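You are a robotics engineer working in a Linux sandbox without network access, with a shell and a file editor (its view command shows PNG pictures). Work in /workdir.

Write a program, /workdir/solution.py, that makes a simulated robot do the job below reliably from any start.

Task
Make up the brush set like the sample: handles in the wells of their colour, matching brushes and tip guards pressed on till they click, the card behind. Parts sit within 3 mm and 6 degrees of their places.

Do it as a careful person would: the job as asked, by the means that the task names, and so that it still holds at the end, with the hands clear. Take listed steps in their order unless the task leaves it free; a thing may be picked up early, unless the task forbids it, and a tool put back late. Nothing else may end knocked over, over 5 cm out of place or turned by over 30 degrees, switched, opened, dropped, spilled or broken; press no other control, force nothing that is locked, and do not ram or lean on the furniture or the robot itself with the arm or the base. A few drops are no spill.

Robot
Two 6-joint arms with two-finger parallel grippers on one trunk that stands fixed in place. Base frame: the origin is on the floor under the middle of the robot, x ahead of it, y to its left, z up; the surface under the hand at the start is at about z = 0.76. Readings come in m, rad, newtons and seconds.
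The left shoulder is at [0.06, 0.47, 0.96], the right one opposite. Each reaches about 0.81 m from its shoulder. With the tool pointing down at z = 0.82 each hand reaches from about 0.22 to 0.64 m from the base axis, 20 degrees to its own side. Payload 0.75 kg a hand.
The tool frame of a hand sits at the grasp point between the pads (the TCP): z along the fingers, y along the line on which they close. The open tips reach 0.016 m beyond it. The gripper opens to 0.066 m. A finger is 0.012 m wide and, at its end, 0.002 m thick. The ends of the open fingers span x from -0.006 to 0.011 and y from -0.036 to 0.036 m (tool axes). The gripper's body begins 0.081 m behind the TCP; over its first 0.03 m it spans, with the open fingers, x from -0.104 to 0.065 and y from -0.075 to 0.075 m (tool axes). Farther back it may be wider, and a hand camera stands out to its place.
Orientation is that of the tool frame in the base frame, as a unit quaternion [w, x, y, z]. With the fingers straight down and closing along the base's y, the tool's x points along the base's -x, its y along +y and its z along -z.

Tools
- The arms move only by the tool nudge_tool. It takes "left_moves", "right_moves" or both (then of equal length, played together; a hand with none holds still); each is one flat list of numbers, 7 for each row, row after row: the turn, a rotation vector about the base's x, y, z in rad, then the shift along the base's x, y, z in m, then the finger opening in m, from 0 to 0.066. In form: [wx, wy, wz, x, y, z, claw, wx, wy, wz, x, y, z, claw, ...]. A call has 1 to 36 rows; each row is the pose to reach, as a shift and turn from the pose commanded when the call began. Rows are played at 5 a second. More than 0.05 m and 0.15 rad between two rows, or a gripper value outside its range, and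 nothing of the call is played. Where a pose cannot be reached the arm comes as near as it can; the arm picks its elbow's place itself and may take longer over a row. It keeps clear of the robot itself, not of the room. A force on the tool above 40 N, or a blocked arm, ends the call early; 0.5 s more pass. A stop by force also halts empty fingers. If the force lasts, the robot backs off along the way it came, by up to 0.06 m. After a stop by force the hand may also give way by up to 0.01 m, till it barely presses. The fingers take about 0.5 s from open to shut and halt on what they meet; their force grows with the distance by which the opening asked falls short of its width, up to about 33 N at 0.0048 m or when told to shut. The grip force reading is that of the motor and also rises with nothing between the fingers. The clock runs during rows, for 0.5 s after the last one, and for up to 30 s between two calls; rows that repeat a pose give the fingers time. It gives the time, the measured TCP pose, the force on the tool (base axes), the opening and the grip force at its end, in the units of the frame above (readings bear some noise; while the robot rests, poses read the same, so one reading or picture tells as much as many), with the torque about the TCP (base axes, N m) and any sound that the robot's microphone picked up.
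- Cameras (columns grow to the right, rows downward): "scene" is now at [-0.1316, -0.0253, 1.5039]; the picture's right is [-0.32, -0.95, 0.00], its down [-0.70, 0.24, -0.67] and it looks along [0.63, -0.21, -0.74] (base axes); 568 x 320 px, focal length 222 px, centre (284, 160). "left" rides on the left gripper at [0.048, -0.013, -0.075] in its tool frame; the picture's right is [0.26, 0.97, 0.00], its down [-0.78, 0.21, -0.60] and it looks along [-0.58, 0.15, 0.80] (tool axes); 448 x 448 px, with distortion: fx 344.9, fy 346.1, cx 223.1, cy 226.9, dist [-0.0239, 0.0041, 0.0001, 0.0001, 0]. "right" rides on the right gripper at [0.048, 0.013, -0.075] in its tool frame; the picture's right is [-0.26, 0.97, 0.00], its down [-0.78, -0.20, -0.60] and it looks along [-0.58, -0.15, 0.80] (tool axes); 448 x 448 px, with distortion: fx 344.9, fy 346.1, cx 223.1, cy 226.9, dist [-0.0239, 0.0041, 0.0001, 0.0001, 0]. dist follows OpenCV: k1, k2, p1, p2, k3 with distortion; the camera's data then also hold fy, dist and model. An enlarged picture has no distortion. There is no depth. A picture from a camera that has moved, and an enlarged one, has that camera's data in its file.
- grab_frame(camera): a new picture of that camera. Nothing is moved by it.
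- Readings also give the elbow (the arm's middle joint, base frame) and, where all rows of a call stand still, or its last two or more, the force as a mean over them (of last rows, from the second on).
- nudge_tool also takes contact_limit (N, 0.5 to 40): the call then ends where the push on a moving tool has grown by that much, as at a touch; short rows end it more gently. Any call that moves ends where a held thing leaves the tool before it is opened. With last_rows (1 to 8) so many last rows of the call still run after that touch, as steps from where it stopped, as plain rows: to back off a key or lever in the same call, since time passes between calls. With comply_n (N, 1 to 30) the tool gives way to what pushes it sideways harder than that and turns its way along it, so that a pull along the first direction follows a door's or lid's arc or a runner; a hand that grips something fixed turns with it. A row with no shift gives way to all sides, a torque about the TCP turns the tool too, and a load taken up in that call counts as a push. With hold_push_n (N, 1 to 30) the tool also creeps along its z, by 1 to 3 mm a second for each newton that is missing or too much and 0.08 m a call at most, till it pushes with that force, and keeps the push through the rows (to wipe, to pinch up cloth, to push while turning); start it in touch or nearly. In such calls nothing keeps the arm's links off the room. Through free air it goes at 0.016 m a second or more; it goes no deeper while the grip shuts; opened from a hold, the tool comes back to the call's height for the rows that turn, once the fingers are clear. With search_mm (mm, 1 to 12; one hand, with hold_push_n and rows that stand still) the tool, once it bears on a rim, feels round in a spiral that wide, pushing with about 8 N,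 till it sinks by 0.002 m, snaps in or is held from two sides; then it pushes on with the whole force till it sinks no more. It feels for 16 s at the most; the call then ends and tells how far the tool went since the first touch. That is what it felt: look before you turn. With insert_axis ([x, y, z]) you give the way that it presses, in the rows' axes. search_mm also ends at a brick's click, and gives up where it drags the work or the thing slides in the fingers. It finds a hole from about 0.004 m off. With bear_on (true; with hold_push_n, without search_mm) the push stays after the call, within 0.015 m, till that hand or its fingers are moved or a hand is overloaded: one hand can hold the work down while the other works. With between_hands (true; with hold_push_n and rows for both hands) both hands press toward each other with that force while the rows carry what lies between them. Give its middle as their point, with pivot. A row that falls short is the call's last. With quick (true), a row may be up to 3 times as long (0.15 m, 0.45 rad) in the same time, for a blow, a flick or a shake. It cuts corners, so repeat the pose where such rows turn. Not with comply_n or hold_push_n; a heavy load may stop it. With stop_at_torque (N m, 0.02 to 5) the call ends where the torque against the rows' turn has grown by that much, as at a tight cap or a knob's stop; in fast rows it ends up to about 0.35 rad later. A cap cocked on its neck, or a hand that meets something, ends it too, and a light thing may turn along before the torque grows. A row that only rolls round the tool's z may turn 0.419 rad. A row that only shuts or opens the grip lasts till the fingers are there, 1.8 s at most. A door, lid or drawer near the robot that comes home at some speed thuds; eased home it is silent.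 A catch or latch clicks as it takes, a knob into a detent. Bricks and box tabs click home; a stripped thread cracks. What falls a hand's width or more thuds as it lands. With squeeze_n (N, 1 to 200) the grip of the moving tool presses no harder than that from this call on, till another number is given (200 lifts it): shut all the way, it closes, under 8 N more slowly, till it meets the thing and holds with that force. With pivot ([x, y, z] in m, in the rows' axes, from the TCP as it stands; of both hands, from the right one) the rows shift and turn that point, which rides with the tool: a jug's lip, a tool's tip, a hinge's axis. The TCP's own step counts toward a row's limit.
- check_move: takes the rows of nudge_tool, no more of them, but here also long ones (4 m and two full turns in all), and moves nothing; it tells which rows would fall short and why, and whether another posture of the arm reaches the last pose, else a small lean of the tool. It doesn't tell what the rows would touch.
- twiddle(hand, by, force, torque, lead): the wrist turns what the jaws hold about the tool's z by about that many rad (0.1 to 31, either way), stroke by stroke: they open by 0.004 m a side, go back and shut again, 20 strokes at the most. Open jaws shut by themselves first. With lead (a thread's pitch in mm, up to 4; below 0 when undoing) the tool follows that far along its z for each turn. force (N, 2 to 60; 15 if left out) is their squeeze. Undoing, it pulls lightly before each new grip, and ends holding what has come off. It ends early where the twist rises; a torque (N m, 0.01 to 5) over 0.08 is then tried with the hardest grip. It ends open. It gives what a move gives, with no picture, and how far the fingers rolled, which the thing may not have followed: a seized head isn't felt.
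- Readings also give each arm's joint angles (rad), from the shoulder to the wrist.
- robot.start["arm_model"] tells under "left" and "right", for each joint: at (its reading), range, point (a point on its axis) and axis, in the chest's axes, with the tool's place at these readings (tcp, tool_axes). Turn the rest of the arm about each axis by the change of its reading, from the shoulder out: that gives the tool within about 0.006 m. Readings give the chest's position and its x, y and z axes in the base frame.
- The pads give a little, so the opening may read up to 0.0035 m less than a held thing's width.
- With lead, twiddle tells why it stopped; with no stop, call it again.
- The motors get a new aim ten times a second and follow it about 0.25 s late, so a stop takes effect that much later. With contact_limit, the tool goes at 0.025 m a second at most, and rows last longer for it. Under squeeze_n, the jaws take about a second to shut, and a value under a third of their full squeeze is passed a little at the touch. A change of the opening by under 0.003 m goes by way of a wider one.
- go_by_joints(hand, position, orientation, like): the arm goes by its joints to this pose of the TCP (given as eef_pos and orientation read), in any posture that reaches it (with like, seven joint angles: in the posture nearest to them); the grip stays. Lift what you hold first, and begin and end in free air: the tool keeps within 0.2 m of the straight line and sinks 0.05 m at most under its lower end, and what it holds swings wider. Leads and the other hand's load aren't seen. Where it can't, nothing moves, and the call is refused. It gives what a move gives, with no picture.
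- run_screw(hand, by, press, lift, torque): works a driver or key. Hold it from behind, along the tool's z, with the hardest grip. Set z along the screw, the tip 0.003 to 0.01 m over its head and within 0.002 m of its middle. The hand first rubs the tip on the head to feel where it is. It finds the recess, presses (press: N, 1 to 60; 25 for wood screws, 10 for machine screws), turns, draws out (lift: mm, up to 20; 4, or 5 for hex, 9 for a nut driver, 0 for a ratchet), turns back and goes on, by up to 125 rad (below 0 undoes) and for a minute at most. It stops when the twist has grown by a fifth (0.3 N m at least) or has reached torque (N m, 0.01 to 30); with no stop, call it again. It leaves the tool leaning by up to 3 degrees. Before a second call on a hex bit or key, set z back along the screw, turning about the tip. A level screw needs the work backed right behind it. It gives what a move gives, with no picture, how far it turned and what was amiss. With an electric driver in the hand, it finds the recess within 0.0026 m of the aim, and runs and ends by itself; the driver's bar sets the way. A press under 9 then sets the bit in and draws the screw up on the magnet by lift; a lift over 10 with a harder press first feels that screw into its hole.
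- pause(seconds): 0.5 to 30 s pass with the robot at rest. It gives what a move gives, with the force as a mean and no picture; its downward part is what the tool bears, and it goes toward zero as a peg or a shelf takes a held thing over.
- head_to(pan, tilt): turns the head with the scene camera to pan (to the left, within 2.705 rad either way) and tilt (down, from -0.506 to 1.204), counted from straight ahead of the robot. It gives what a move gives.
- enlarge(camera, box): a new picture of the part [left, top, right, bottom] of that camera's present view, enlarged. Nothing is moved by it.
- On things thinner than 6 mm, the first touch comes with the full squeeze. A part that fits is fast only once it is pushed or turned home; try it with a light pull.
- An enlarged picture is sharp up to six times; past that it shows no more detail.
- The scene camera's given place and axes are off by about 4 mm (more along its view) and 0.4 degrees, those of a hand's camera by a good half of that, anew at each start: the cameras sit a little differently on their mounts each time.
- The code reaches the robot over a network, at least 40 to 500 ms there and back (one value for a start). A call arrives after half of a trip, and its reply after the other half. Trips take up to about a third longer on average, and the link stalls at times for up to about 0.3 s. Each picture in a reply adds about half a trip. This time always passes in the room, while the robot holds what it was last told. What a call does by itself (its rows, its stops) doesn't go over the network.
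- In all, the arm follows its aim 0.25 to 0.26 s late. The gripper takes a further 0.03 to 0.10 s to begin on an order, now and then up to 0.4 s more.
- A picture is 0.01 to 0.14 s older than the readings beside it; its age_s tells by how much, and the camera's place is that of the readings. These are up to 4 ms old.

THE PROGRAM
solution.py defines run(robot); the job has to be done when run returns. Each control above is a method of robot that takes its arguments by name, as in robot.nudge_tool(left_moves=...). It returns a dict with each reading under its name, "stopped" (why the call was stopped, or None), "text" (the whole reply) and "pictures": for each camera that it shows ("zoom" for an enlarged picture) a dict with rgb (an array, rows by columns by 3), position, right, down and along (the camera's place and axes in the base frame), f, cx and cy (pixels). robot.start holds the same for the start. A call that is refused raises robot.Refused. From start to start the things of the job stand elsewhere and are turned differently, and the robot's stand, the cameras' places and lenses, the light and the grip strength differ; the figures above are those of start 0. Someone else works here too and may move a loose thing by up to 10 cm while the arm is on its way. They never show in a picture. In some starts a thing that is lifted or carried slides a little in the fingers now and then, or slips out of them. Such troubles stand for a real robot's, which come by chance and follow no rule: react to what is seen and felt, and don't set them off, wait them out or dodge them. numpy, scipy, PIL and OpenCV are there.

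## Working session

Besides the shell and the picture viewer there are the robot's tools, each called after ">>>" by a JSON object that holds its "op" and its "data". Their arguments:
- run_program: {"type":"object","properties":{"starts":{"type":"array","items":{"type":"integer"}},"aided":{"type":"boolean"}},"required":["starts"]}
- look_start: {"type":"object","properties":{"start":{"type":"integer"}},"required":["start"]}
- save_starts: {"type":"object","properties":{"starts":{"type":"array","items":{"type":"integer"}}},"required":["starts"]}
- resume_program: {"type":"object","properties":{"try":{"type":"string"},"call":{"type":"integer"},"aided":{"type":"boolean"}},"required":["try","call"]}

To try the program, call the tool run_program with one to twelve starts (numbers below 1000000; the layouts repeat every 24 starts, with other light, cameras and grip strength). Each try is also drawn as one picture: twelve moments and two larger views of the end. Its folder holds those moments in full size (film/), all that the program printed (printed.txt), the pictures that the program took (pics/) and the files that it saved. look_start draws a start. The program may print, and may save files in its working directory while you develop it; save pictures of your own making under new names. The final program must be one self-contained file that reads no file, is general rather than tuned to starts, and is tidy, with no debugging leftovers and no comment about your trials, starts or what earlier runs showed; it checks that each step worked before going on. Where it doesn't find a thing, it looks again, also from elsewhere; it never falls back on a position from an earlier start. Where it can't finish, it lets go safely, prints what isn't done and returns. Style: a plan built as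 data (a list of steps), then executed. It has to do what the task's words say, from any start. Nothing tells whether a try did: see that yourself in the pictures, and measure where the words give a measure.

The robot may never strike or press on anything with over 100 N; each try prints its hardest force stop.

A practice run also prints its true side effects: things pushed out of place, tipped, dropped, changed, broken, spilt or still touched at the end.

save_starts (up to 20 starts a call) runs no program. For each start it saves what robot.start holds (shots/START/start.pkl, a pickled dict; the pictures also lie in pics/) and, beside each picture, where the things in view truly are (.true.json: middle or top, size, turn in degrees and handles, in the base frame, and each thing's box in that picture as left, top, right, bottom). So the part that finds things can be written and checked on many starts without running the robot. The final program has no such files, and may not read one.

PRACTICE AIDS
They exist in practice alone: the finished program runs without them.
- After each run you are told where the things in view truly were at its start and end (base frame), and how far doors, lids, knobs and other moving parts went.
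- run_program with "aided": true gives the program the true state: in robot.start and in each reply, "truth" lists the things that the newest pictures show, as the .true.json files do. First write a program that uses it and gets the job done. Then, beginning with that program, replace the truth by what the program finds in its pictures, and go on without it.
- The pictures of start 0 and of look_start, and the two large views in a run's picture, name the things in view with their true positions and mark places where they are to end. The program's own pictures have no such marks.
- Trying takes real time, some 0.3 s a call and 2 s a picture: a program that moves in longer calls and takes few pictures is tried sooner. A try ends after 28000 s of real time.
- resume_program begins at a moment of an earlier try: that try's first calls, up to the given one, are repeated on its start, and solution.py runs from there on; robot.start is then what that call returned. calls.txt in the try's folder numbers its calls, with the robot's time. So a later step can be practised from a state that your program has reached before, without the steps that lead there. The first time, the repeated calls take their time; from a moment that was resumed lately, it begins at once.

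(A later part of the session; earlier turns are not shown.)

```bash
cd /workdir; cat src/f_room.py src/g_cell.py
```

```text
# ---------------------------------------------------------------- keeping clear

def hand_spheres(opening):
    """Spheres (x, y, z, radius) that fill the hand and the wrist, in the tool frame."""
    out = []
    for z in np.linspace(14.5, -72, 13):
        radius = min(1 + (16 - z) / 6, 12)
        half = min(5.5 + (16 - z) * 0.355, 29.5 if z > -60 else 20) - radius
        out += [(PAD_MIDDLE / MM + across * half, side * (opening / MM / 2 + radius), z, radius)
                for across in (-1, 0, 1) for side in (-1, 1)]
    out += [(x, y, -91, 13) for x in (-9, 9) for y in range(-65, 66, 13)]
    out += [(54, y, -87, 14) for y in (-12, 12)] + [(32, 0, -90, 12), (-45, 0, -128, 18)]
    out += [(x, y, z, 20) for x, z in ((-92, -114), (-73, -124)) for y in (-8, 8)]
    out += [(-12, 0, -120, 30), (0, 0, -160, 36), (0, 0, -200, 38)]
    return np.array(out) * MM


def finger_corners(width, side):
    """Corners of the part of a finger that its hand's camera can see."""
    return np.array([(x, side * (width / MM / 2 + y), z) for z, xs, ys in
                     ((16, (-3, 8), (0, 2)), (-52, (-28, 31), (3, 24))) for x in xs for y in ys]) * MM


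def box(pose, low, high):
    low, high = np.array(low, float), np.array(high, float)
    return pose @ level(*(low + high) / 2), (high - low) / 2, 0.0


def rod(start, end, radius):
    axes = turn(turn_between(UP, end - start))
    return frame(axes, (start + end) / 2), (0, 0, norm(end - start) / 2), radius


def gaps(solids, centres, radii):
    """For each set of spheres, the least distance to solids (pose, half sizes, rounding)."""
    least = np.full(len(centres), 1.0)
    for pose, half, rounding in solids:
        beyond = np.abs((centres - pose[:3, 3]) @ pose[:3, :3]) - half
        level_gap = np.hypot(np.maximum(beyond[..., 0], 0), np.maximum(beyond[..., 1], 0)) - rounding
        gap = np.hypot(np.maximum(level_gap, 0), np.maximum(beyond[..., 2], 0))
        inside = np.minimum(np.maximum(beyond[..., 2], beyond[..., :2].max(-1) - rounding), 0)
        least = np.minimum(least, (gap + inside - radii).min(-1))
    return least


def clearance(arm, postures, solids, opening, load=None):
    """The gap between the solids and an arm, with the spheres that it carries, in each posture."""
    elbow, wrist, tool = arm.chain(np.atleast_2d(postures))
    spheres = hand_spheres(opening) if load is None else np.vstack([hand_spheres(opening), load])
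    centres = spheres[:, :3] @ tool[:, :3, :3].transpose(0, 2, 1) + tool[:, None, :3, 3]
    forearm = wrist[:, None] + (elbow - wrist)[:, None] * np.linspace(0.15, 0.9, 6)[:, None]
    return gaps(solids, np.concatenate([centres, forearm], 1), np.r_[spheres[:, 3], [0.036] * 6])


def strain(arm, q):
    """How awkward a posture is: stretched, folded, near a joint's end or with a straight wrist."""
    reach = arm.chain(q)[1] - arm.shoulder
    read = q - arm.offsets
    to_end = np.minimum(read - arm.limits[:, 0], arm.limits[:, 1] - read).min()
    return (max(0, (norm(reach) - 0.55) / 0.03) ** 2 + max(0, (0.17 - norm(reach[:2])) / 0.04) ** 2
            + max(0, (0.6 - abs(q[4])) / 0.25) ** 2 + max(0, (0.25 - to_end) / 0.15) ** 2
            + 0.1 * q[3] ** 2 + 0.05 * q[5] ** 2)


def stances(arm, tools, solids, opening, back, rise):
    """Rates tool poses at which to take or leave a thing.

    The hand has to get there from back along its fingers and from straight above. Returns
    (cost, index of the pose, posture) for those that will do, the best first.
    """
    found = []
    for index, tool in enumerate(tools):
        for q in arm.postures(tool):
            way = [q] + [arm.posture_near(shifted(tool, by * share), q)
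                         for by in (-tool[:3, 2] * back, UP * rise) for share in (0.5, 1)]
            if all(p is not None and np.abs(p - q).max() < 1.0 and abs(p[4]) > 0.25 for p in way):
                found.append((index, way))
    if not found:
        return []
    ways = np.vstack([way for _, way in found])
    flat = [pose[2, 3] + half[2] < STAND_TOP + MM and pose[2, 2] > 0.9 for pose, half, _ in solids]
    below, beside = (clearance(arm, ways, [s for s, f in zip(solids, flat) if f == wanted], opening)
                     .reshape(-1, 5).min(1) for wanted in (True, False))
    out = [(max(strain(arm, q) for q in way) + max(0, (0.022 - gap) / 0.008) ** 2, index, way[0])
           for (index, way), low, gap in zip(found, below, beside) if low > 0 and gap > 3 * MM]
    return sorted(out, key=lambda stance: stance[0])


def route(arm, start, goal, solids, opening, load, margin=0.018):
    """Postures that lead clear of the solids from start to goal, by as low a way as will do."""
    ends = arm.forward(np.array([start, goal]))[:, :3, 3]
    at_ends = clearance(arm, [start, goal], solids, opening, load) - 1.5 * MM
    checked = {}

    def clear(a, b):
        key = frozenset((a.tobytes(), b.tobytes()))
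        if key not in checked:
            way = np.linspace(a, b, int(np.abs(b - a).max() / 0.025) + 2)
            away = np.linalg.norm(arm.forward(way)[:, None, :3, 3] - ends, axis=-1)
            need = np.minimum(margin, (at_ends + 0.2 * np.maximum(away - 0.01, 0)).min(1))
            checked[key] = all(np.all(clearance(arm, way[k::5], solids, opening, load) >= need[k::5])
                               for k in (2, 0, 4, 1, 3) if k < len(way))
        return checked[key]

    def escapes(q):
        tool, out = arm.forward(q), [[q]]
        inward = unit((arm.shoulder - tool[:3, 3]) * [1, 1, 0])
        for way in (UP, unit(UP - tool[:3, 2]), unit(2 * UP + inward), unit(2 * UP - inward)):
            chain = [q]
            for length in (0.03, 0.06, 0.1, 0.15, 0.21, 0.28):
                following = arm.posture_near(shifted(tool, way * length), chain[-1])
                if following is None:
                    break
                chain = chain + [following]
                out.append(chain)
        return out

    def length(way):
        return (np.abs(np.diff(way, axis=0)) * [3, 3, 3, 1, 1, 1]).max(1).sum()

    outs, ins = ([way for way in escapes(q) if all(map(clear, way, way[1:]))] for q in (start, goal))
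    ways = [out + into[::-1] for out in outs for into in ins]
    high = np.array([(start[0] + goal[0]) / 2, -0.3, 1.6, 0, 0.9, 0])
    ways += [out + [high] + into[::-1] for out in outs[::2] for into in ins[::2]]
    for way in sorted(ways, key=length):
        if all(map(clear, way, way[1:])):
            return way[1:]
    return None


# ---------------------------------------------------------------- seeing and moving

PARK = np.array([-0.55, -0.55, 1.85, 0.0, 1.55, 0.0])
SIGHT_LINE = unit([-0.37, 0.0, 0.93])      # in the tool frame, a way that the camera sees freely


def upright_spread(across, height, lean):
    return np.diag(np.array([across, across, height, lean, lean, lean]) ** 2)


def axis_onto(tool, held, goal):
    """The tool pose that puts a held round thing on a goal pose, turning it no more than needed."""
    axes = turn(turn_between((tool @ held)[:3, 2], goal[:3, 2])) @ tool[:3, :3]
    return frame(axes, goal[:3, 3] - axes @ held[:3, 3])


class Cell:
    """What is known of the work place, and the means to look and to move in it."""

    def __init__(self, robot):
        self.link = Link(robot)
        self.arms = {side: Arm(self.link, side) for side in ("right", "left")}
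        self.parts = {(kind, colour): Part(kind, colour) for kind in OUTLINES for colour in COLOURS}
        self.stand = None
        self.fixtures = []
        self.scene_error = np.zeros(6)
        self.scene_pose = None

    def note(self, *what):
        pass

    def state(self, arm, label):
        pass

    def drawn(self, pic, pose, borders, label):
        pass

    # -- pictures

    def eye(self, camera):
        """A camera's present view without its pixels, to tell where things would show."""
        pose = self.scene_pose if camera == "scene" else self.arms[camera].pose @ self.arms[camera].mount
        return Picture(self.link.robot.start["pictures"][camera], pose)

    def picture(self, camera, around=None, most=4.0):
        """A new picture, enlarged around the given points if there are any."""
        if around is None:
            data = self.link.call("grab_frame", camera=camera)["pictures"][camera]
        else:
            eye = self.eye(camera)
            pixels = np.clip(eye.project(around), 0, eye.size)
            size = eye.size * np.clip((np.ptp(pixels, axis=0) / eye.size).max(), 1 / most, 1)
            corner = np.clip((pixels.min(0) + pixels.max(0) - size) / 2, 0, eye.size - size)
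            area = [int(v) for v in np.r_[corner, corner + size]]
            data = self.link.call("enlarge", camera=camera, box=area)["pictures"]["zoom"]
        if camera == "scene":
            self.scene_pose = given_pose(data) @ twisted(np.eye(4), self.scene_error)
            return Picture(data, self.scene_pose)
        arm = self.arms[camera]
        pic = Picture(data, arm.correction(arm.read_joints, arm.offsets) @ given_pose(data)
                      @ twisted(np.eye(4), arm.mount_error))
        for side in (-1, 1):
            corners = pic.project(carry(arm.pose, finger_corners(arm.width, side)))
            cv2.fillConvexPoly(pic.covered, cv2.convexHull(corners.astype(np.int32)), 1)
        return pic

    def fit(self, pic, part, pose, spread, above=0.0):
        """Fits a part to a picture; returns its pose and spread, or None if it does not show there."""
        pose = line_up(pic, pose, spread, part.colour, part.hulls(pic, pose, above))
        pose, information, share = fit_edges(pic, pose, spread, part.borders(above))
        self.drawn(pic, pose, part.borders(above), f"{part.name} {share:.2f}")
        return (pose, np.linalg.inv(np.linalg.inv(spread) + information)) if share > 0.4 else None

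    def sight(self, arm, part, doubt, pic=None):
        """Measures a part that is not in the hand; doubt adds to what is unsure about it."""
        pic = pic or self.picture(arm.side, part.surround(part.pose, 0.02), 2.5)
        found = self.fit(pic, part, part.pose, part.spread + doubt, part.sunk)
        if not found:
            raise Setback(f"the {part.name} is not where it was")
        self.note("sight", part.name, found[0][:3, 3], twist_to(part.pose, found[0]) / UNITS)
        part.pose, part.spread = found

    def sight_held(self, arm, pic=None):
        """Measures how a part sits between the fingers."""
        part, held = arm.held
        if abs(arm.width - 2 * part.radius + MM) > 3 * MM:
            raise Setback(f"the {part.name} is not in the hand")
        pose = arm.pose @ held
        pic = pic or self.picture(arm.side, part.surround(pose, 0.015), 2.5)
        lever = np.eye(6)
        lever[:3, 3:] = -np.cross(np.eye(3), pose[:3, 3] - carry(arm.pose, (PAD_MIDDLE, 0, 0.008)))
        lever = lever @ np.kron(np.eye(2), arm.pose[:3, :3])
        for slack in (1, 4):
            loose = np.array([1.5 * slack, 1, 1.5 * slack, 1, 3 * slack, 1]) * UNITS
            found = self.fit(pic, part, pose, lever @ np.diag(loose ** 2) @ lever.T)
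            if found:
                arm.held = part, inverse(arm.pose) @ found[0]
                self.note("held", part.name, twist_to(held, arm.held[1]) / UNITS, arm.width)
                return
        raise Setback(f"cannot see how the {part.name} sits in the hand")

    def sight_stand(self, pic):
        rings = ring_borders(COLOURS)
        pose, _, share = fit_edges(pic, self.stand, upright_spread(3 * MM, MM, 0.4 * DEG), rings, 5 * MM)
        self.drawn(pic, pose, rings, f"stand {share:.2f}")
        self.note("stand", twist_to(self.stand, pose) / UNITS, share)
        if share < 0.35:
            raise Setback("the stand is not where it was")
        self.move_stand(pose)

    def move_stand(self, pose):
        for part in self.parts.values():
            if part.fitted:
                part.pose = pose @ inverse(self.stand) @ part.pose
        self.stand = pose

    # -- moving

    def solids(self, arm, without=(), floor=BOARD):
        """What an arm has to keep clear of."""
        other = next(a for a in self.arms.values() if a is not arm)
        elbow, wrist, tool = other.chain(other.joints)
        out = [box(np.eye(4), (-1, -2, 0), (2, 2, floor)),
               box(np.eye(4), (-0.4, -0.58, 0), (0.2, 0.58, 0.83)),
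               (level(*arm.shoulder), (0, 0, 0.04), 0.07),
               rod(elbow, wrist, 0.06), rod(wrist, tool[:3, 3], 0.1)] + self.fixtures
        if self.stand is not None:
            out.append(box(self.stand, (-0.1, -0.022, -0.036), (0.1, 0.044, 0)))
        held = [a.held[0] for a in self.arms.values() if a.held]
        for part in self.parts.values():
            if part.pose is not None and part not in held and part not in without:
                out += part.solids(part.pose)
        return out

    def load(self, arm):
        """Spheres that fill what an arm holds, in its tool frame."""
        spheres = arm.held[0].spheres() if arm.held else np.zeros((0, 4))
        return np.c_[carry(arm.held[1], spheres[:, :3]), spheres[:, 3]] if arm.held else spheres

    def travel(self, arm, goal, opening=None, margin=0.018):
        """Takes an arm to a posture by a way that is clear."""
        if not arm.synced:
            arm.jump(arm.joints)
        arm.trim, arm.push = np.zeros((2, 6))
        opening = arm.opening if opening is None else opening
        way = route(arm, arm.target, goal, self.solids(arm), max(opening, arm.width), self.load(arm), margin)
        if way is None:
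            raise Setback(f"no clear way for the {arm.side} arm")
        arm.opening = opening
        arm.follow(way, 0.7 if arm.held else 1.0)

    def park(self, arm):
        if norm(arm.target - PARK) > 0.2:
            self.travel(arm, PARK)

    def viewpoints(self, arm, target, distance, headings, tilts):
        """Postures, the best first, in which the hand's camera sees a point from that far."""
        outward = np.arctan2(*(target - arm.shoulder)[1::-1])
        tools = []
        for heading in headings:
            for tilt in tilts:
                axes = tool_axes(outward + heading * DEG, tilt * DEG)
                tools.append(frame(axes, target - axes @ (SIGHT_LINE * distance + arm.mount[:3, 3])))
        return [q for _, _, q in stances(arm, tools, self.solids(arm), FULL_OPEN, 0.02, 0.02)]

    # -- calibration

    def calibrate_arms(self):
        """Looks at the stand from several sides, to learn where hands and cameras truly are."""
        corners = carry(self.stand, circle(0.11, (0, 0, 0), 8))
        pic = self.picture("scene", corners, 6)
        found = find_empty_stand(pic)
        sightings = [sighting("scene", None, pic, *found)] if found else []
        views = {"right": [((0, 15), (5, 15), 0.3), ((-45, -35), (25, 15), 0.27),
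                           ((50, 35), (25, 15), 0.27), ((10, -10, 25), (45, 35), 0.26)],
                 "left": [((0, 15), (20, 30), 0.33), ((35, 25, 15), (25, 35), 0.33),
                          ((-30, -20, -10), (30, 40), 0.33)]}
        for side, arm in self.arms.items():
            for headings, tilts, distance in views[side]:
                for q in self.viewpoints(arm, self.stand[:3, 3], distance, headings, tilts)[:1]:
                    self.travel(arm, q, FULL_OPEN, 0.035)
                    pic = self.picture(side)
                    found = find_empty_stand(pic)
                    if found:
                        sightings.append(sighting(side, arm.read_joints, pic, *found))
                        self.scene_error, self.stand, misfit = calibrate(self.arms, sightings)
                        self.drawn(pic, found[0], ring_borders(COLOURS), f"stand {misfit:.1f}")
                    self.note("view", side, found is not None and misfit, arm.offsets / DEG)
            self.park(arm)
```

```bash
cd /workdir; cat src/j_job.py dev/core.py dev/devjob.py dev/ex3.py dev/t14.py solution.py dev/tile.py
```

```text
# ---------------------------------------------------------------- the job

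# Where the pads take a part (its height, and how far beyond the TCP), and what each angle
# between the fingers and the part's axis costs.
GRIPS = {
    "handle": (0.068, 0.004, {15: 0, 25: 0.2, 5: 0.2, 35: 1, 45: 2.5, 60: 4}),
    "brush": (0.0255, 0.010, {55: 0, 65: 0.3, 45: 1}),
    "guard": (0.011, 0.010, {30: 0, 20: 0.2, 40: 0.4, 50: 1.5, 65: 3}),
}
# What a part goes on, the height of that one's mouth, how deep it goes, and the presses to try.
SEATS = {
    "handle": (None, 0.0, 0.028, (4,)),
    "brush": ("handle", 0.08, 0.015, (8, 14, 20, 26)),
    "guard": ("brush", 0.134, 0.008, (5, 10, 15, 20)),
}
HEADINGS = np.arange(-180, 180, 10) * DEG
BACK, RISE = 0.055, 0.035
DETOUR = 4.0          # the cost of setting a part down for the other hand


class Job(Cell):

    def mouth(self, part):
        """Where the lower end of a part enters what it goes on."""
        base, height = SEATS[part.kind][:2]
        if base is None:
            return self.stand @ level(*WELLS[part.colour])
        return self.parts[base, part.colour].pose @ level(0, 0, height)

    def seat(self, part):
        return self.mouth(part) @ level(0, 0, -SEATS[part.kind][2])

    def stances_for(self, arm, part, pose, held):
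        """Rated postures that have the part, held that way, at a pose, in any turn about its axis."""
        tools = [pose @ level(0, 0, 0, heading) @ inverse(held) for heading in HEADINGS]
        base = self.parts.get((SEATS[part.kind][0], part.colour))
        at_seat = base is not None and base.fitted and norm(pose[:3, 3] - self.seat(part)[:3, 3]) < 0.02
        solids = self.solids(arm, [part, base] if at_seat else [part], floor=min(pose[2, 3], BOARD) - MM)
        found = stances(arm, tools, solids, 2 * part.radius + 0.016, BACK, RISE)
        near = arm.target if arm.held else np.array([0, 0, 0, 0, 0.5, 0])
        return sorted(((cost + 0.25 * norm((q - near)[3:]), index, q) for cost, index, q in found),
                      key=lambda stance: stance[0])

    def choose(self, parts):
        """The part, arm and posture with which fitting one of these parts is the easiest."""
        plans = []
        for part in parts:
            height, depth, tilts = GRIPS[part.kind]
            for arm in self.arms.values():
                for tilt, cost in tilts.items():
                    if plans and cost > min(plan[0] for plan in plans):
                        break
                    axes = tool_axes(0, tilt * DEG)
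                    held = inverse(frame(axes, UP * height - axes @ (PAD_MIDDLE, 0, depth)))
                    for taking, _, q in self.stances_for(arm, part, part.pose, held)[:1]:
                        leaving = [s[0] for s in self.stances_for(arm, part, self.seat(part), held)[:1]]
                        if norm((part.pose[:3, 3] - self.spot)[:2]) > 0.02 or part.pose[2, 2] < 0.9:
                            leaving += [s[0] + DETOUR for s in
                                        self.stances_for(arm, part, level(*self.spot), held)[:1]]
                        if leaving:
                            plans.append((cost + taking + min(leaving), part, arm, q))
                            self.note("  plan", part.name, arm.side, tilt, taking, np.array(leaving))
        if not plans:
            raise Setback(f"no hand can get at the {parts[0].name}")
        return min(plans, key=lambda plan: plan[0])[1:]

    def take(self, arm, part, q):
        tool = arm.forward(q)
        grasp, back = inverse(part.pose) @ tool, -tool[:3, 2]
        self.travel(arm, arm.posture_near(shifted(tool, back * BACK), q), 2 * part.radius + 0.018)
        self.sight(arm, part, upright_spread(4 * MM, MM, 0.5 * DEG))
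        arm.settle(shifted(part.pose @ grasp, back * 0.014), back, 1.2 * MM, 3)
        self.sight(arm, part, upright_spread(0.5 * MM, 0.5 * MM, 0.2 * DEG))
        tool = part.pose @ grasp
        arm.glide(tool, 0.2)
        self.state(arm, "at")
        arm.grip(0)
        self.state(arm, "shut")
        arm.held, part.sunk = (part, inverse(arm.pose) @ part.pose), 0.0
        arm.glide(shifted(tool, UP * RISE), 0.3)
        self.state(arm, "up")
        self.sight_held(arm)

    def let_go(self, arm):
        part, held = arm.held
        part.pose, part.spread = arm.pose @ held, upright_spread(1.5 * MM, 2 * MM, DEG)
        arm.rest()
        arm.play([arm.target] * 2)
        arm.grip(2 * part.radius + 0.014)
        arm.held = None
        tool = arm.forward(arm.target)
        arm.glide(shifted(tool, -tool[:3, 2] * BACK), 0.5)

    def set_down(self, arm, q):
        """Stands the held part on the free spot, where either hand can take it."""
        part, held = arm.held
        tool = axis_onto(arm.forward(q), held, level(*self.spot))
        self.travel(arm, arm.posture_near(shifted(tool, UP * 0.025), q))
        self.sight_held(arm)
        for floor in (BOARD, TABLE):
            arm.glide(axis_onto(tool, arm.held[1], level(*self.spot[:2], floor - 4.5 * MM)), 0.12)
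            self.state(arm, "down")
            if (arm.pose @ arm.held[1])[2, 3] > floor - 2.3 * MM:
                break
        self.let_go(arm)
        self.sight(arm, part, 0)

    def stand_off(self, arm, q, points):
        """A posture behind q from which the hand's camera sees some points."""
        tool, eye = arm.forward(q), self.eye(arm.side)
        away = unit((tool[:3, 0] - tool[:3, 2]) * [1, 1, 0])
        for distance in np.arange(0, 0.2, 0.015):
            eye.pose = shifted(tool, away * distance) @ arm.mount
            further = arm.posture_near(shifted(tool, away * distance), q)
            if further is None or clearance(arm, further, self.solids(arm), arm.width, self.load(arm)) < 8 * MM:
                continue
            q = further
            if eye.shows(eye.project(points), 6).all():
                break
        return q

    def sight_mouth(self, arm, part, pic):
        if part.kind == "handle":
            self.sight_stand(pic)
        else:
            handle = self.parts["handle", part.colour]
            before, handle.spread = handle.pose, upright_spread(2 * MM, 0.7 * MM, 0.4 * DEG)
            self.sight(arm, handle, 0, pic)
            if part.kind == "guard":
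                brush = self.parts["brush", part.colour]
                brush.pose, brush.spread = self.seat(brush), upright_spread(MM, MM, 2 * DEG)
                self.sight(arm, brush, 0, pic)
                brush.pose = self.seat(brush)

    def insert(self, arm, q):
        part = arm.held[0]
        tool, depth = arm.forward(q), SEATS[part.kind][2]

        def over(gap):
            return axis_onto(tool, arm.held[1], shifted(self.mouth(part), UP * gap))

        hover = arm.posture_near(over(0.02), q)
        well = self.stand @ level(*WELLS[part.colour])
        wanted = carry(well, circle(0.02, (0, 0, 0 if part.kind == "handle" else 0.015), 8))
        self.travel(arm, self.stand_off(arm, hover, wanted))
        pic = self.picture(arm.side)
        self.sight_held(arm, pic)
        self.sight_mouth(arm, part, pic)
        if norm(arm.target - hover) > 1e-3:
            self.travel(arm, arm.posture_near(over(0.012), q))
        arm.settle(over(0.004), UP, 0.8 * MM)
        self.state(arm, "over")
        self.explore(arm, part, over)
        arm.glide(over(-min(depth, 0.008)), 0.1)
        self.state(arm, "entered")
        if depth > 0.008:
            arm.glide(over(-depth), 0.15)
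            self.state(arm, "down")
        clicks = self.link.clicks
        for force in SEATS[part.kind][3]:
            arm.press(force, self.seat(part)[:3, 3])
            self.state(arm, f"press {force}")
            if self.link.clicks > clicks:
                break
        arm.press(0, self.seat(part)[:3, 3])
        self.state(arm, "eased")
        self.let_go(arm)
        part.fitted, part.sunk = True, depth + 2 * MM if part.kind != "guard" else 0.0
        self.sight(arm, part, 0)
        self.note("fitted", part.name, twist_to(self.seat(part), part.pose) / UNITS)

    def fit_one(self, kind):
        """Fits the part of a kind that is the easiest to get at."""
        while True:
            loose = [p for p in self.parts.values() if p.kind == kind and not p.fitted]
            part, arm, q = self.choose(loose)
            self.park(next(a for a in self.arms.values() if a is not arm))
            self.take(arm, part, q)
            direct = self.stances_for(arm, part, self.seat(part), arm.held[1])
            aside = self.stances_for(arm, part, level(*self.spot), arm.held[1])
            if direct and (not aside or direct[0][0] < aside[0][0] + DETOUR + 1):
                return self.insert(arm, direct[0][2])
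            self.set_down(arm, aside[0][2])


import glob,pickle,json,sys,time
for _f in sorted(glob.glob('/workdir/src/[a-y]_*.py')): exec(compile(open(_f).read(),_f,'exec'))
np.set_printoptions(linewidth=200,suppress=True,precision=4)
class Fake:
    def __init__(s,n): s.start=pickle.load(open(f'/workdir/shots/{n}/start.pkl','rb'))
def truth(s):
    T={}
    for c in('scene','left','right'):
        for t in json.load(open(f'/workdir/shots/{s}/pics/000_{c}.true.json'))['things']: T[t['name']]=t
    return T
from core import *
import os
NAMES={'thin nylon brush':('brush','red'),'slim nylon brush':('brush','yellow'),'medium nylon brush':('brush','green'),'thick nylon brush':('brush','blue')}
for c in COLOURS: NAMES[c+' handle']=('handle',c); NAMES[c+' tip guard']=('guard',c)
def fmt(x):
    if isinstance(x,np.ndarray): return '['+','.join(('%.4f' if x.size==3 and .7<x[2]<1.2 and abs(x[:2]).max()<.8 and x[0]>.15 else '%.1f')%v for v in x.ravel())+']'
    if isinstance(x,(float,np.floating)): return '%.4g'%x
    return str(x)
class Dev:
    "mixin: logging"
    def devinit(s):
        s.logf=open('log.txt','w'); s.n=0; s.calls=0; os.makedirs('fits',exist_ok=True); os.makedirs('raw',exist_ok=True)
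        inner=s.link.call; s.truth={}
        for t in s.link.robot.start.get('truth') or []: s.truth[t['name']]=t
        def call(name,**a):
            r=inner(name,**a); s.calls+=1
            for t in r.get('truth') or []: s.truth[t['name']]=t
            extra=[l for l in r['text'].split('\n') if not l.startswith(('left_','right_','chest','head pan','time_s','left joints','right joints','truth'))]
            if name not in('enlarge','grab_frame') and (r.get('stopped') or any(extra)): s.note('  >',name,r.get('stopped'),' | '.join(extra)[:300])
            return r
        s.link.call=call
    def note(s,*w): print('%6.1f #%d'%(s.link.reply['time_s'],s.calls),*[fmt(x) for x in w],file=s.logf,flush=True)
    def drawn(s,pic,pose,borders,label):
        s.n+=1; k=2
        im=cv2.resize(pic.rgb,None,fx=k,fy=k,interpolation=cv2.INTER_CUBIC)
        for c in cv2.findContours(pic.covered,cv2.RETR_EXTERNAL,cv2.CHAIN_APPROX_SIMPLE)[0]: cv2.polylines(im,[c*k],True,(255,0,255),1)
        if borders:
          for _,a,b in borders(pic,pose):
            for p in (pic.project(carry(pose,a))+.5)*k-.5: cv2.circle(im,(int(p[0]*16),int(p[1]*16)),16,(255,255,255),-1,cv2.LINE_AA,4)
        cv2.putText(im,f'{s.n} #{s.calls} {label}',(5,22),0,.7,(0,255,255),2)
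        cv2.imwrite(f'fits/{s.n:03d}.jpg',im[...,::-1])
        d=dict(pic.__dict__); d.pop('values'); d['masks']={}; d['rgb']=cv2.imencode('.png',d['rgb'])[1]; d['covered']=cv2.imencode('.png',d['covered'])[1]
        pickle.dump((d,pose,label),open(f'raw/{s.n:03d}.pkl','wb'))
    def state(s,a,tag):
        x=''
        if a.held and hasattr(a.held[0],'kind') and s.mouth_known(a.held[0]) and norm((a.pose@a.held[1])[:2,3]-s.mouth(a.held[0])[:2,3])<.02: x='off '+fmt(((a.pose@a.held[1])[:3,3]-s.mouth(a.held[0])[:3,3])/MM+0.0001)
        s.note(' ',tag,'err',twist_to(a.forward(a.target),a.pose)/UNITS+[0,0,0,0,0,0],'w%.1f'%(a.width/MM),'F',np.array(a.reading('contact_force')),x)
    def mouth_known(s,p): return p.kind in SEATS
    def from_truth(s):
        for n,t in s.truth.items():
            if n in NAMES:
                p=s.parts[NAMES[n]]; p.pose=level(*t['centre'][:2],t['foot_top_z'][0]); p.spread=upright_spread(4*MM,1*MM,1*DEG)
                p.sunk={'handle':.014,'brush':.016,'guard':0}[p.kind]
                if p.kind!='guard': s.fixtures.append((level(*t['centre'][:2],BOARD),(0,0,.012 if p.kind=='handle' else .016),.015 if p.kind=='handle' else .01))
        t=s.truth['empty brush stand']; s.stand=level(*t['centre'][:2],STAND_TOP,t['yaw']*DEG)@level(0,-.011,0)
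        t=s.truth['header card']; s.cardpose=level(*t['centre'][:2],BOARD,t['yaw']*DEG)
        s.fixtures+=[box(s.cardpose,(-.085,-.002,0),(.085,.002,.115)),box(np.eye(4),(t['centre'][0]+.09,-1,0),(2,1,1.0))]
def loadraw(f):
    d,pose,label=pickle.load(open(f,'rb')); pic=Picture.__new__(Picture); pic.__dict__.update(d)
    pic.rgb=cv2.imdecode(d['rgb'],-1); pic.covered=cv2.imdecode(d['covered'],-1); pic.values=pic.rgb.astype(np.float32); return pic,pose,label
def offline(n,cls):
    f=Fake(n); f.start['truth']=list(truth(n).values()); j=cls(f); j.truth={t['name']:t for t in f.start['truth']}; return j
from devjob import *
import traceback
class J(Dev,Job):
    def explore(s,arm,part,over):
        pic=s.picture(arm.side,None if part.kind=='handle' else np.vstack([part.surround(arm.pose@arm.held[1],.012),s.mouth(part)[:3,3]-UP*.02]),2.5)
        s.sight_held(arm,pic)
        if part.kind!='guard': s.sight_mouth(arm,part,pic)
        s.state(arm,'seen')
        if part.kind=='guard':
            o=[a for a in s.arms.values() if a is not arm][0]; tip=s.mouth(part)[:3,3]
            vs=s.viewpoints(o,tip-UP*.06,.3,(0,-15,15,-30,30),(45,55,35))
            if vs:
                s.travel(o,vs[0],FULL_OPEN); pic=s.picture(o.side,np.array([tip+UP*.04,tip-UP*.17]),6)
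                h=s.parts['handle',part.colour]; f=s.fit(pic,h,h.pose,upright_spread(3*MM,MM,.5*DEG),.03); g=s.fit(pic,part,arm.pose@arm.held[1],upright_spread(3*MM,2*MM,2*DEG))
                if f and g: s.note('second view',pic.pose[:3,:3].T@(g[0][:3,3]-carry(f[0],(0,0,.199)))/MM)
                s.drawn(s.picture(o.side,np.array([tip+UP*.02,tip-UP*.02]),6),None,None,'tip')
        if norm((arm.pose@arm.held[1]-s.mouth(part))[:2,3])>MM: arm.settle(over(.004),UP,.8*MM); s.state(arm,'again')
def tiles(j):
    out=[]
    for y0,y1 in((-.02,.36),(-.34,.04),(-.68,-.3)):
        out.append(j.picture('scene',np.array([(x,y,z) for x,z in((.24,.76),(.56,.89)) for y in(y0,y1)]),6)); j.drawn(out[-1],None,None,'tile')
    return out
def go(robot):
    j=J(robot); j.devinit(); R,L=j.arms['right'],j.arms['left']
    R.jump(PARK); L.jump(PARK); j.link.call('head_to',pan=-0.2,tilt=0.95)
    j.drawn(j.picture('scene'),None,None,'scene'); tiles(j); j.from_truth(); pickle.dump(j.truth,open('truth.pkl','wb')); j.calibrate_arms()
    t=j.truth['handle board']; j.spot=carry(level(*t['centre'][:2],BOARD,t['yaw']*DEG),(.098,-.07,0))
    try:
        for kind in('handle','brush','guard'):
            for c in COLOURS: j.fit_one(kind)
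    except Exception: j.note(traceback.format_exc()); print(traceback.format_exc()[-300:])
    tiles(j)
from ex3 import *
for n in (0,6,9):
    j=offline(n,J); j.from_truth(); j.note=lambda *w:print(*[fmt(x) for x in w])
    for a in j.arms.values(): a.target=PARK; a.__class__=type('A',(Arm,),{'joints':PARK})
    t=j.truth['handle board']; j.spot=carry(level(*t['centre'][:2],BOARD,t['yaw']*DEG),(.098,-.07,0))
    for kind in('handle','brush','guard'):
        for c in COLOURS:
            t=time.time(); j.note=lambda *w:None
            try: p,a,q=j.choose([p for p in j.parts.values() if p.kind==kind and not p.fitted])
            except Setback as e: print(e); break
            held=inverse(a.forward(q))@p.pose; d=j.stances_for(a,p,j.seat(p),held)
            print(n,p.name,a.side,'tilt %.0f'%(np.arccos(-held[2,2])/DEG),q.round(1),d and (round(d[0][0],1),d[0][2].round(1)),'%.1fs'%(time.time()-t),end=' ')
            t=time.time(); r=route(a,PARK,a.posture_near(shifted(a.forward(q),-a.forward(q)[:3,2]*BACK),q),j.solids(a),.04,None); print(r and len(r),end=' ')
            if d:
                a.held=(p,held); r=route(a,a.posture_near(shifted(a.forward(q),UP*RISE),q),a.posture_near(shifted(a.forward(d[0][2]),UP*(.02+SEATS[kind][2])),d[0][2]),j.solids(a),.02,j.load(a)); a.held=None
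                print(r and len(r),r and max(a.forward(x)[2,3] for x in r).round(2),end=' ')
            print('%.1fs'%(time.time()-t))
            p.pose=j.seat(p); p.fitted=True
import sys; sys.path.insert(0,'/workdir/dev')
from ex3 import *
def run(robot): go(robot)
import sys
from PIL import Image, ImageDraw
def tile(out,files,cols=3,w=600):
    ims=[Image.open(f).convert('RGB') for f in files]
    ims=[i.resize((w,int(i.height*w/i.width)),Image.BICUBIC) for i in ims]
    h=max(i.height for i in ims); rows=(len(ims)+cols-1)//cols
    c=Image.new('RGB',(min(cols,len(ims))*w,rows*h))
    for k,i in enumerate(ims):
        ImageDraw.Draw(i).text((3,3),files[k].split('/')[-1],fill=(255,255,0))
        c.paste(i,((k%cols)*w,(k//cols)*h))
    c.save(out)
if __name__=='__main__':
    tile('/workdir/v.png',sys.argv[3:],int(sys.argv[1]),int(sys.argv[2]))
```

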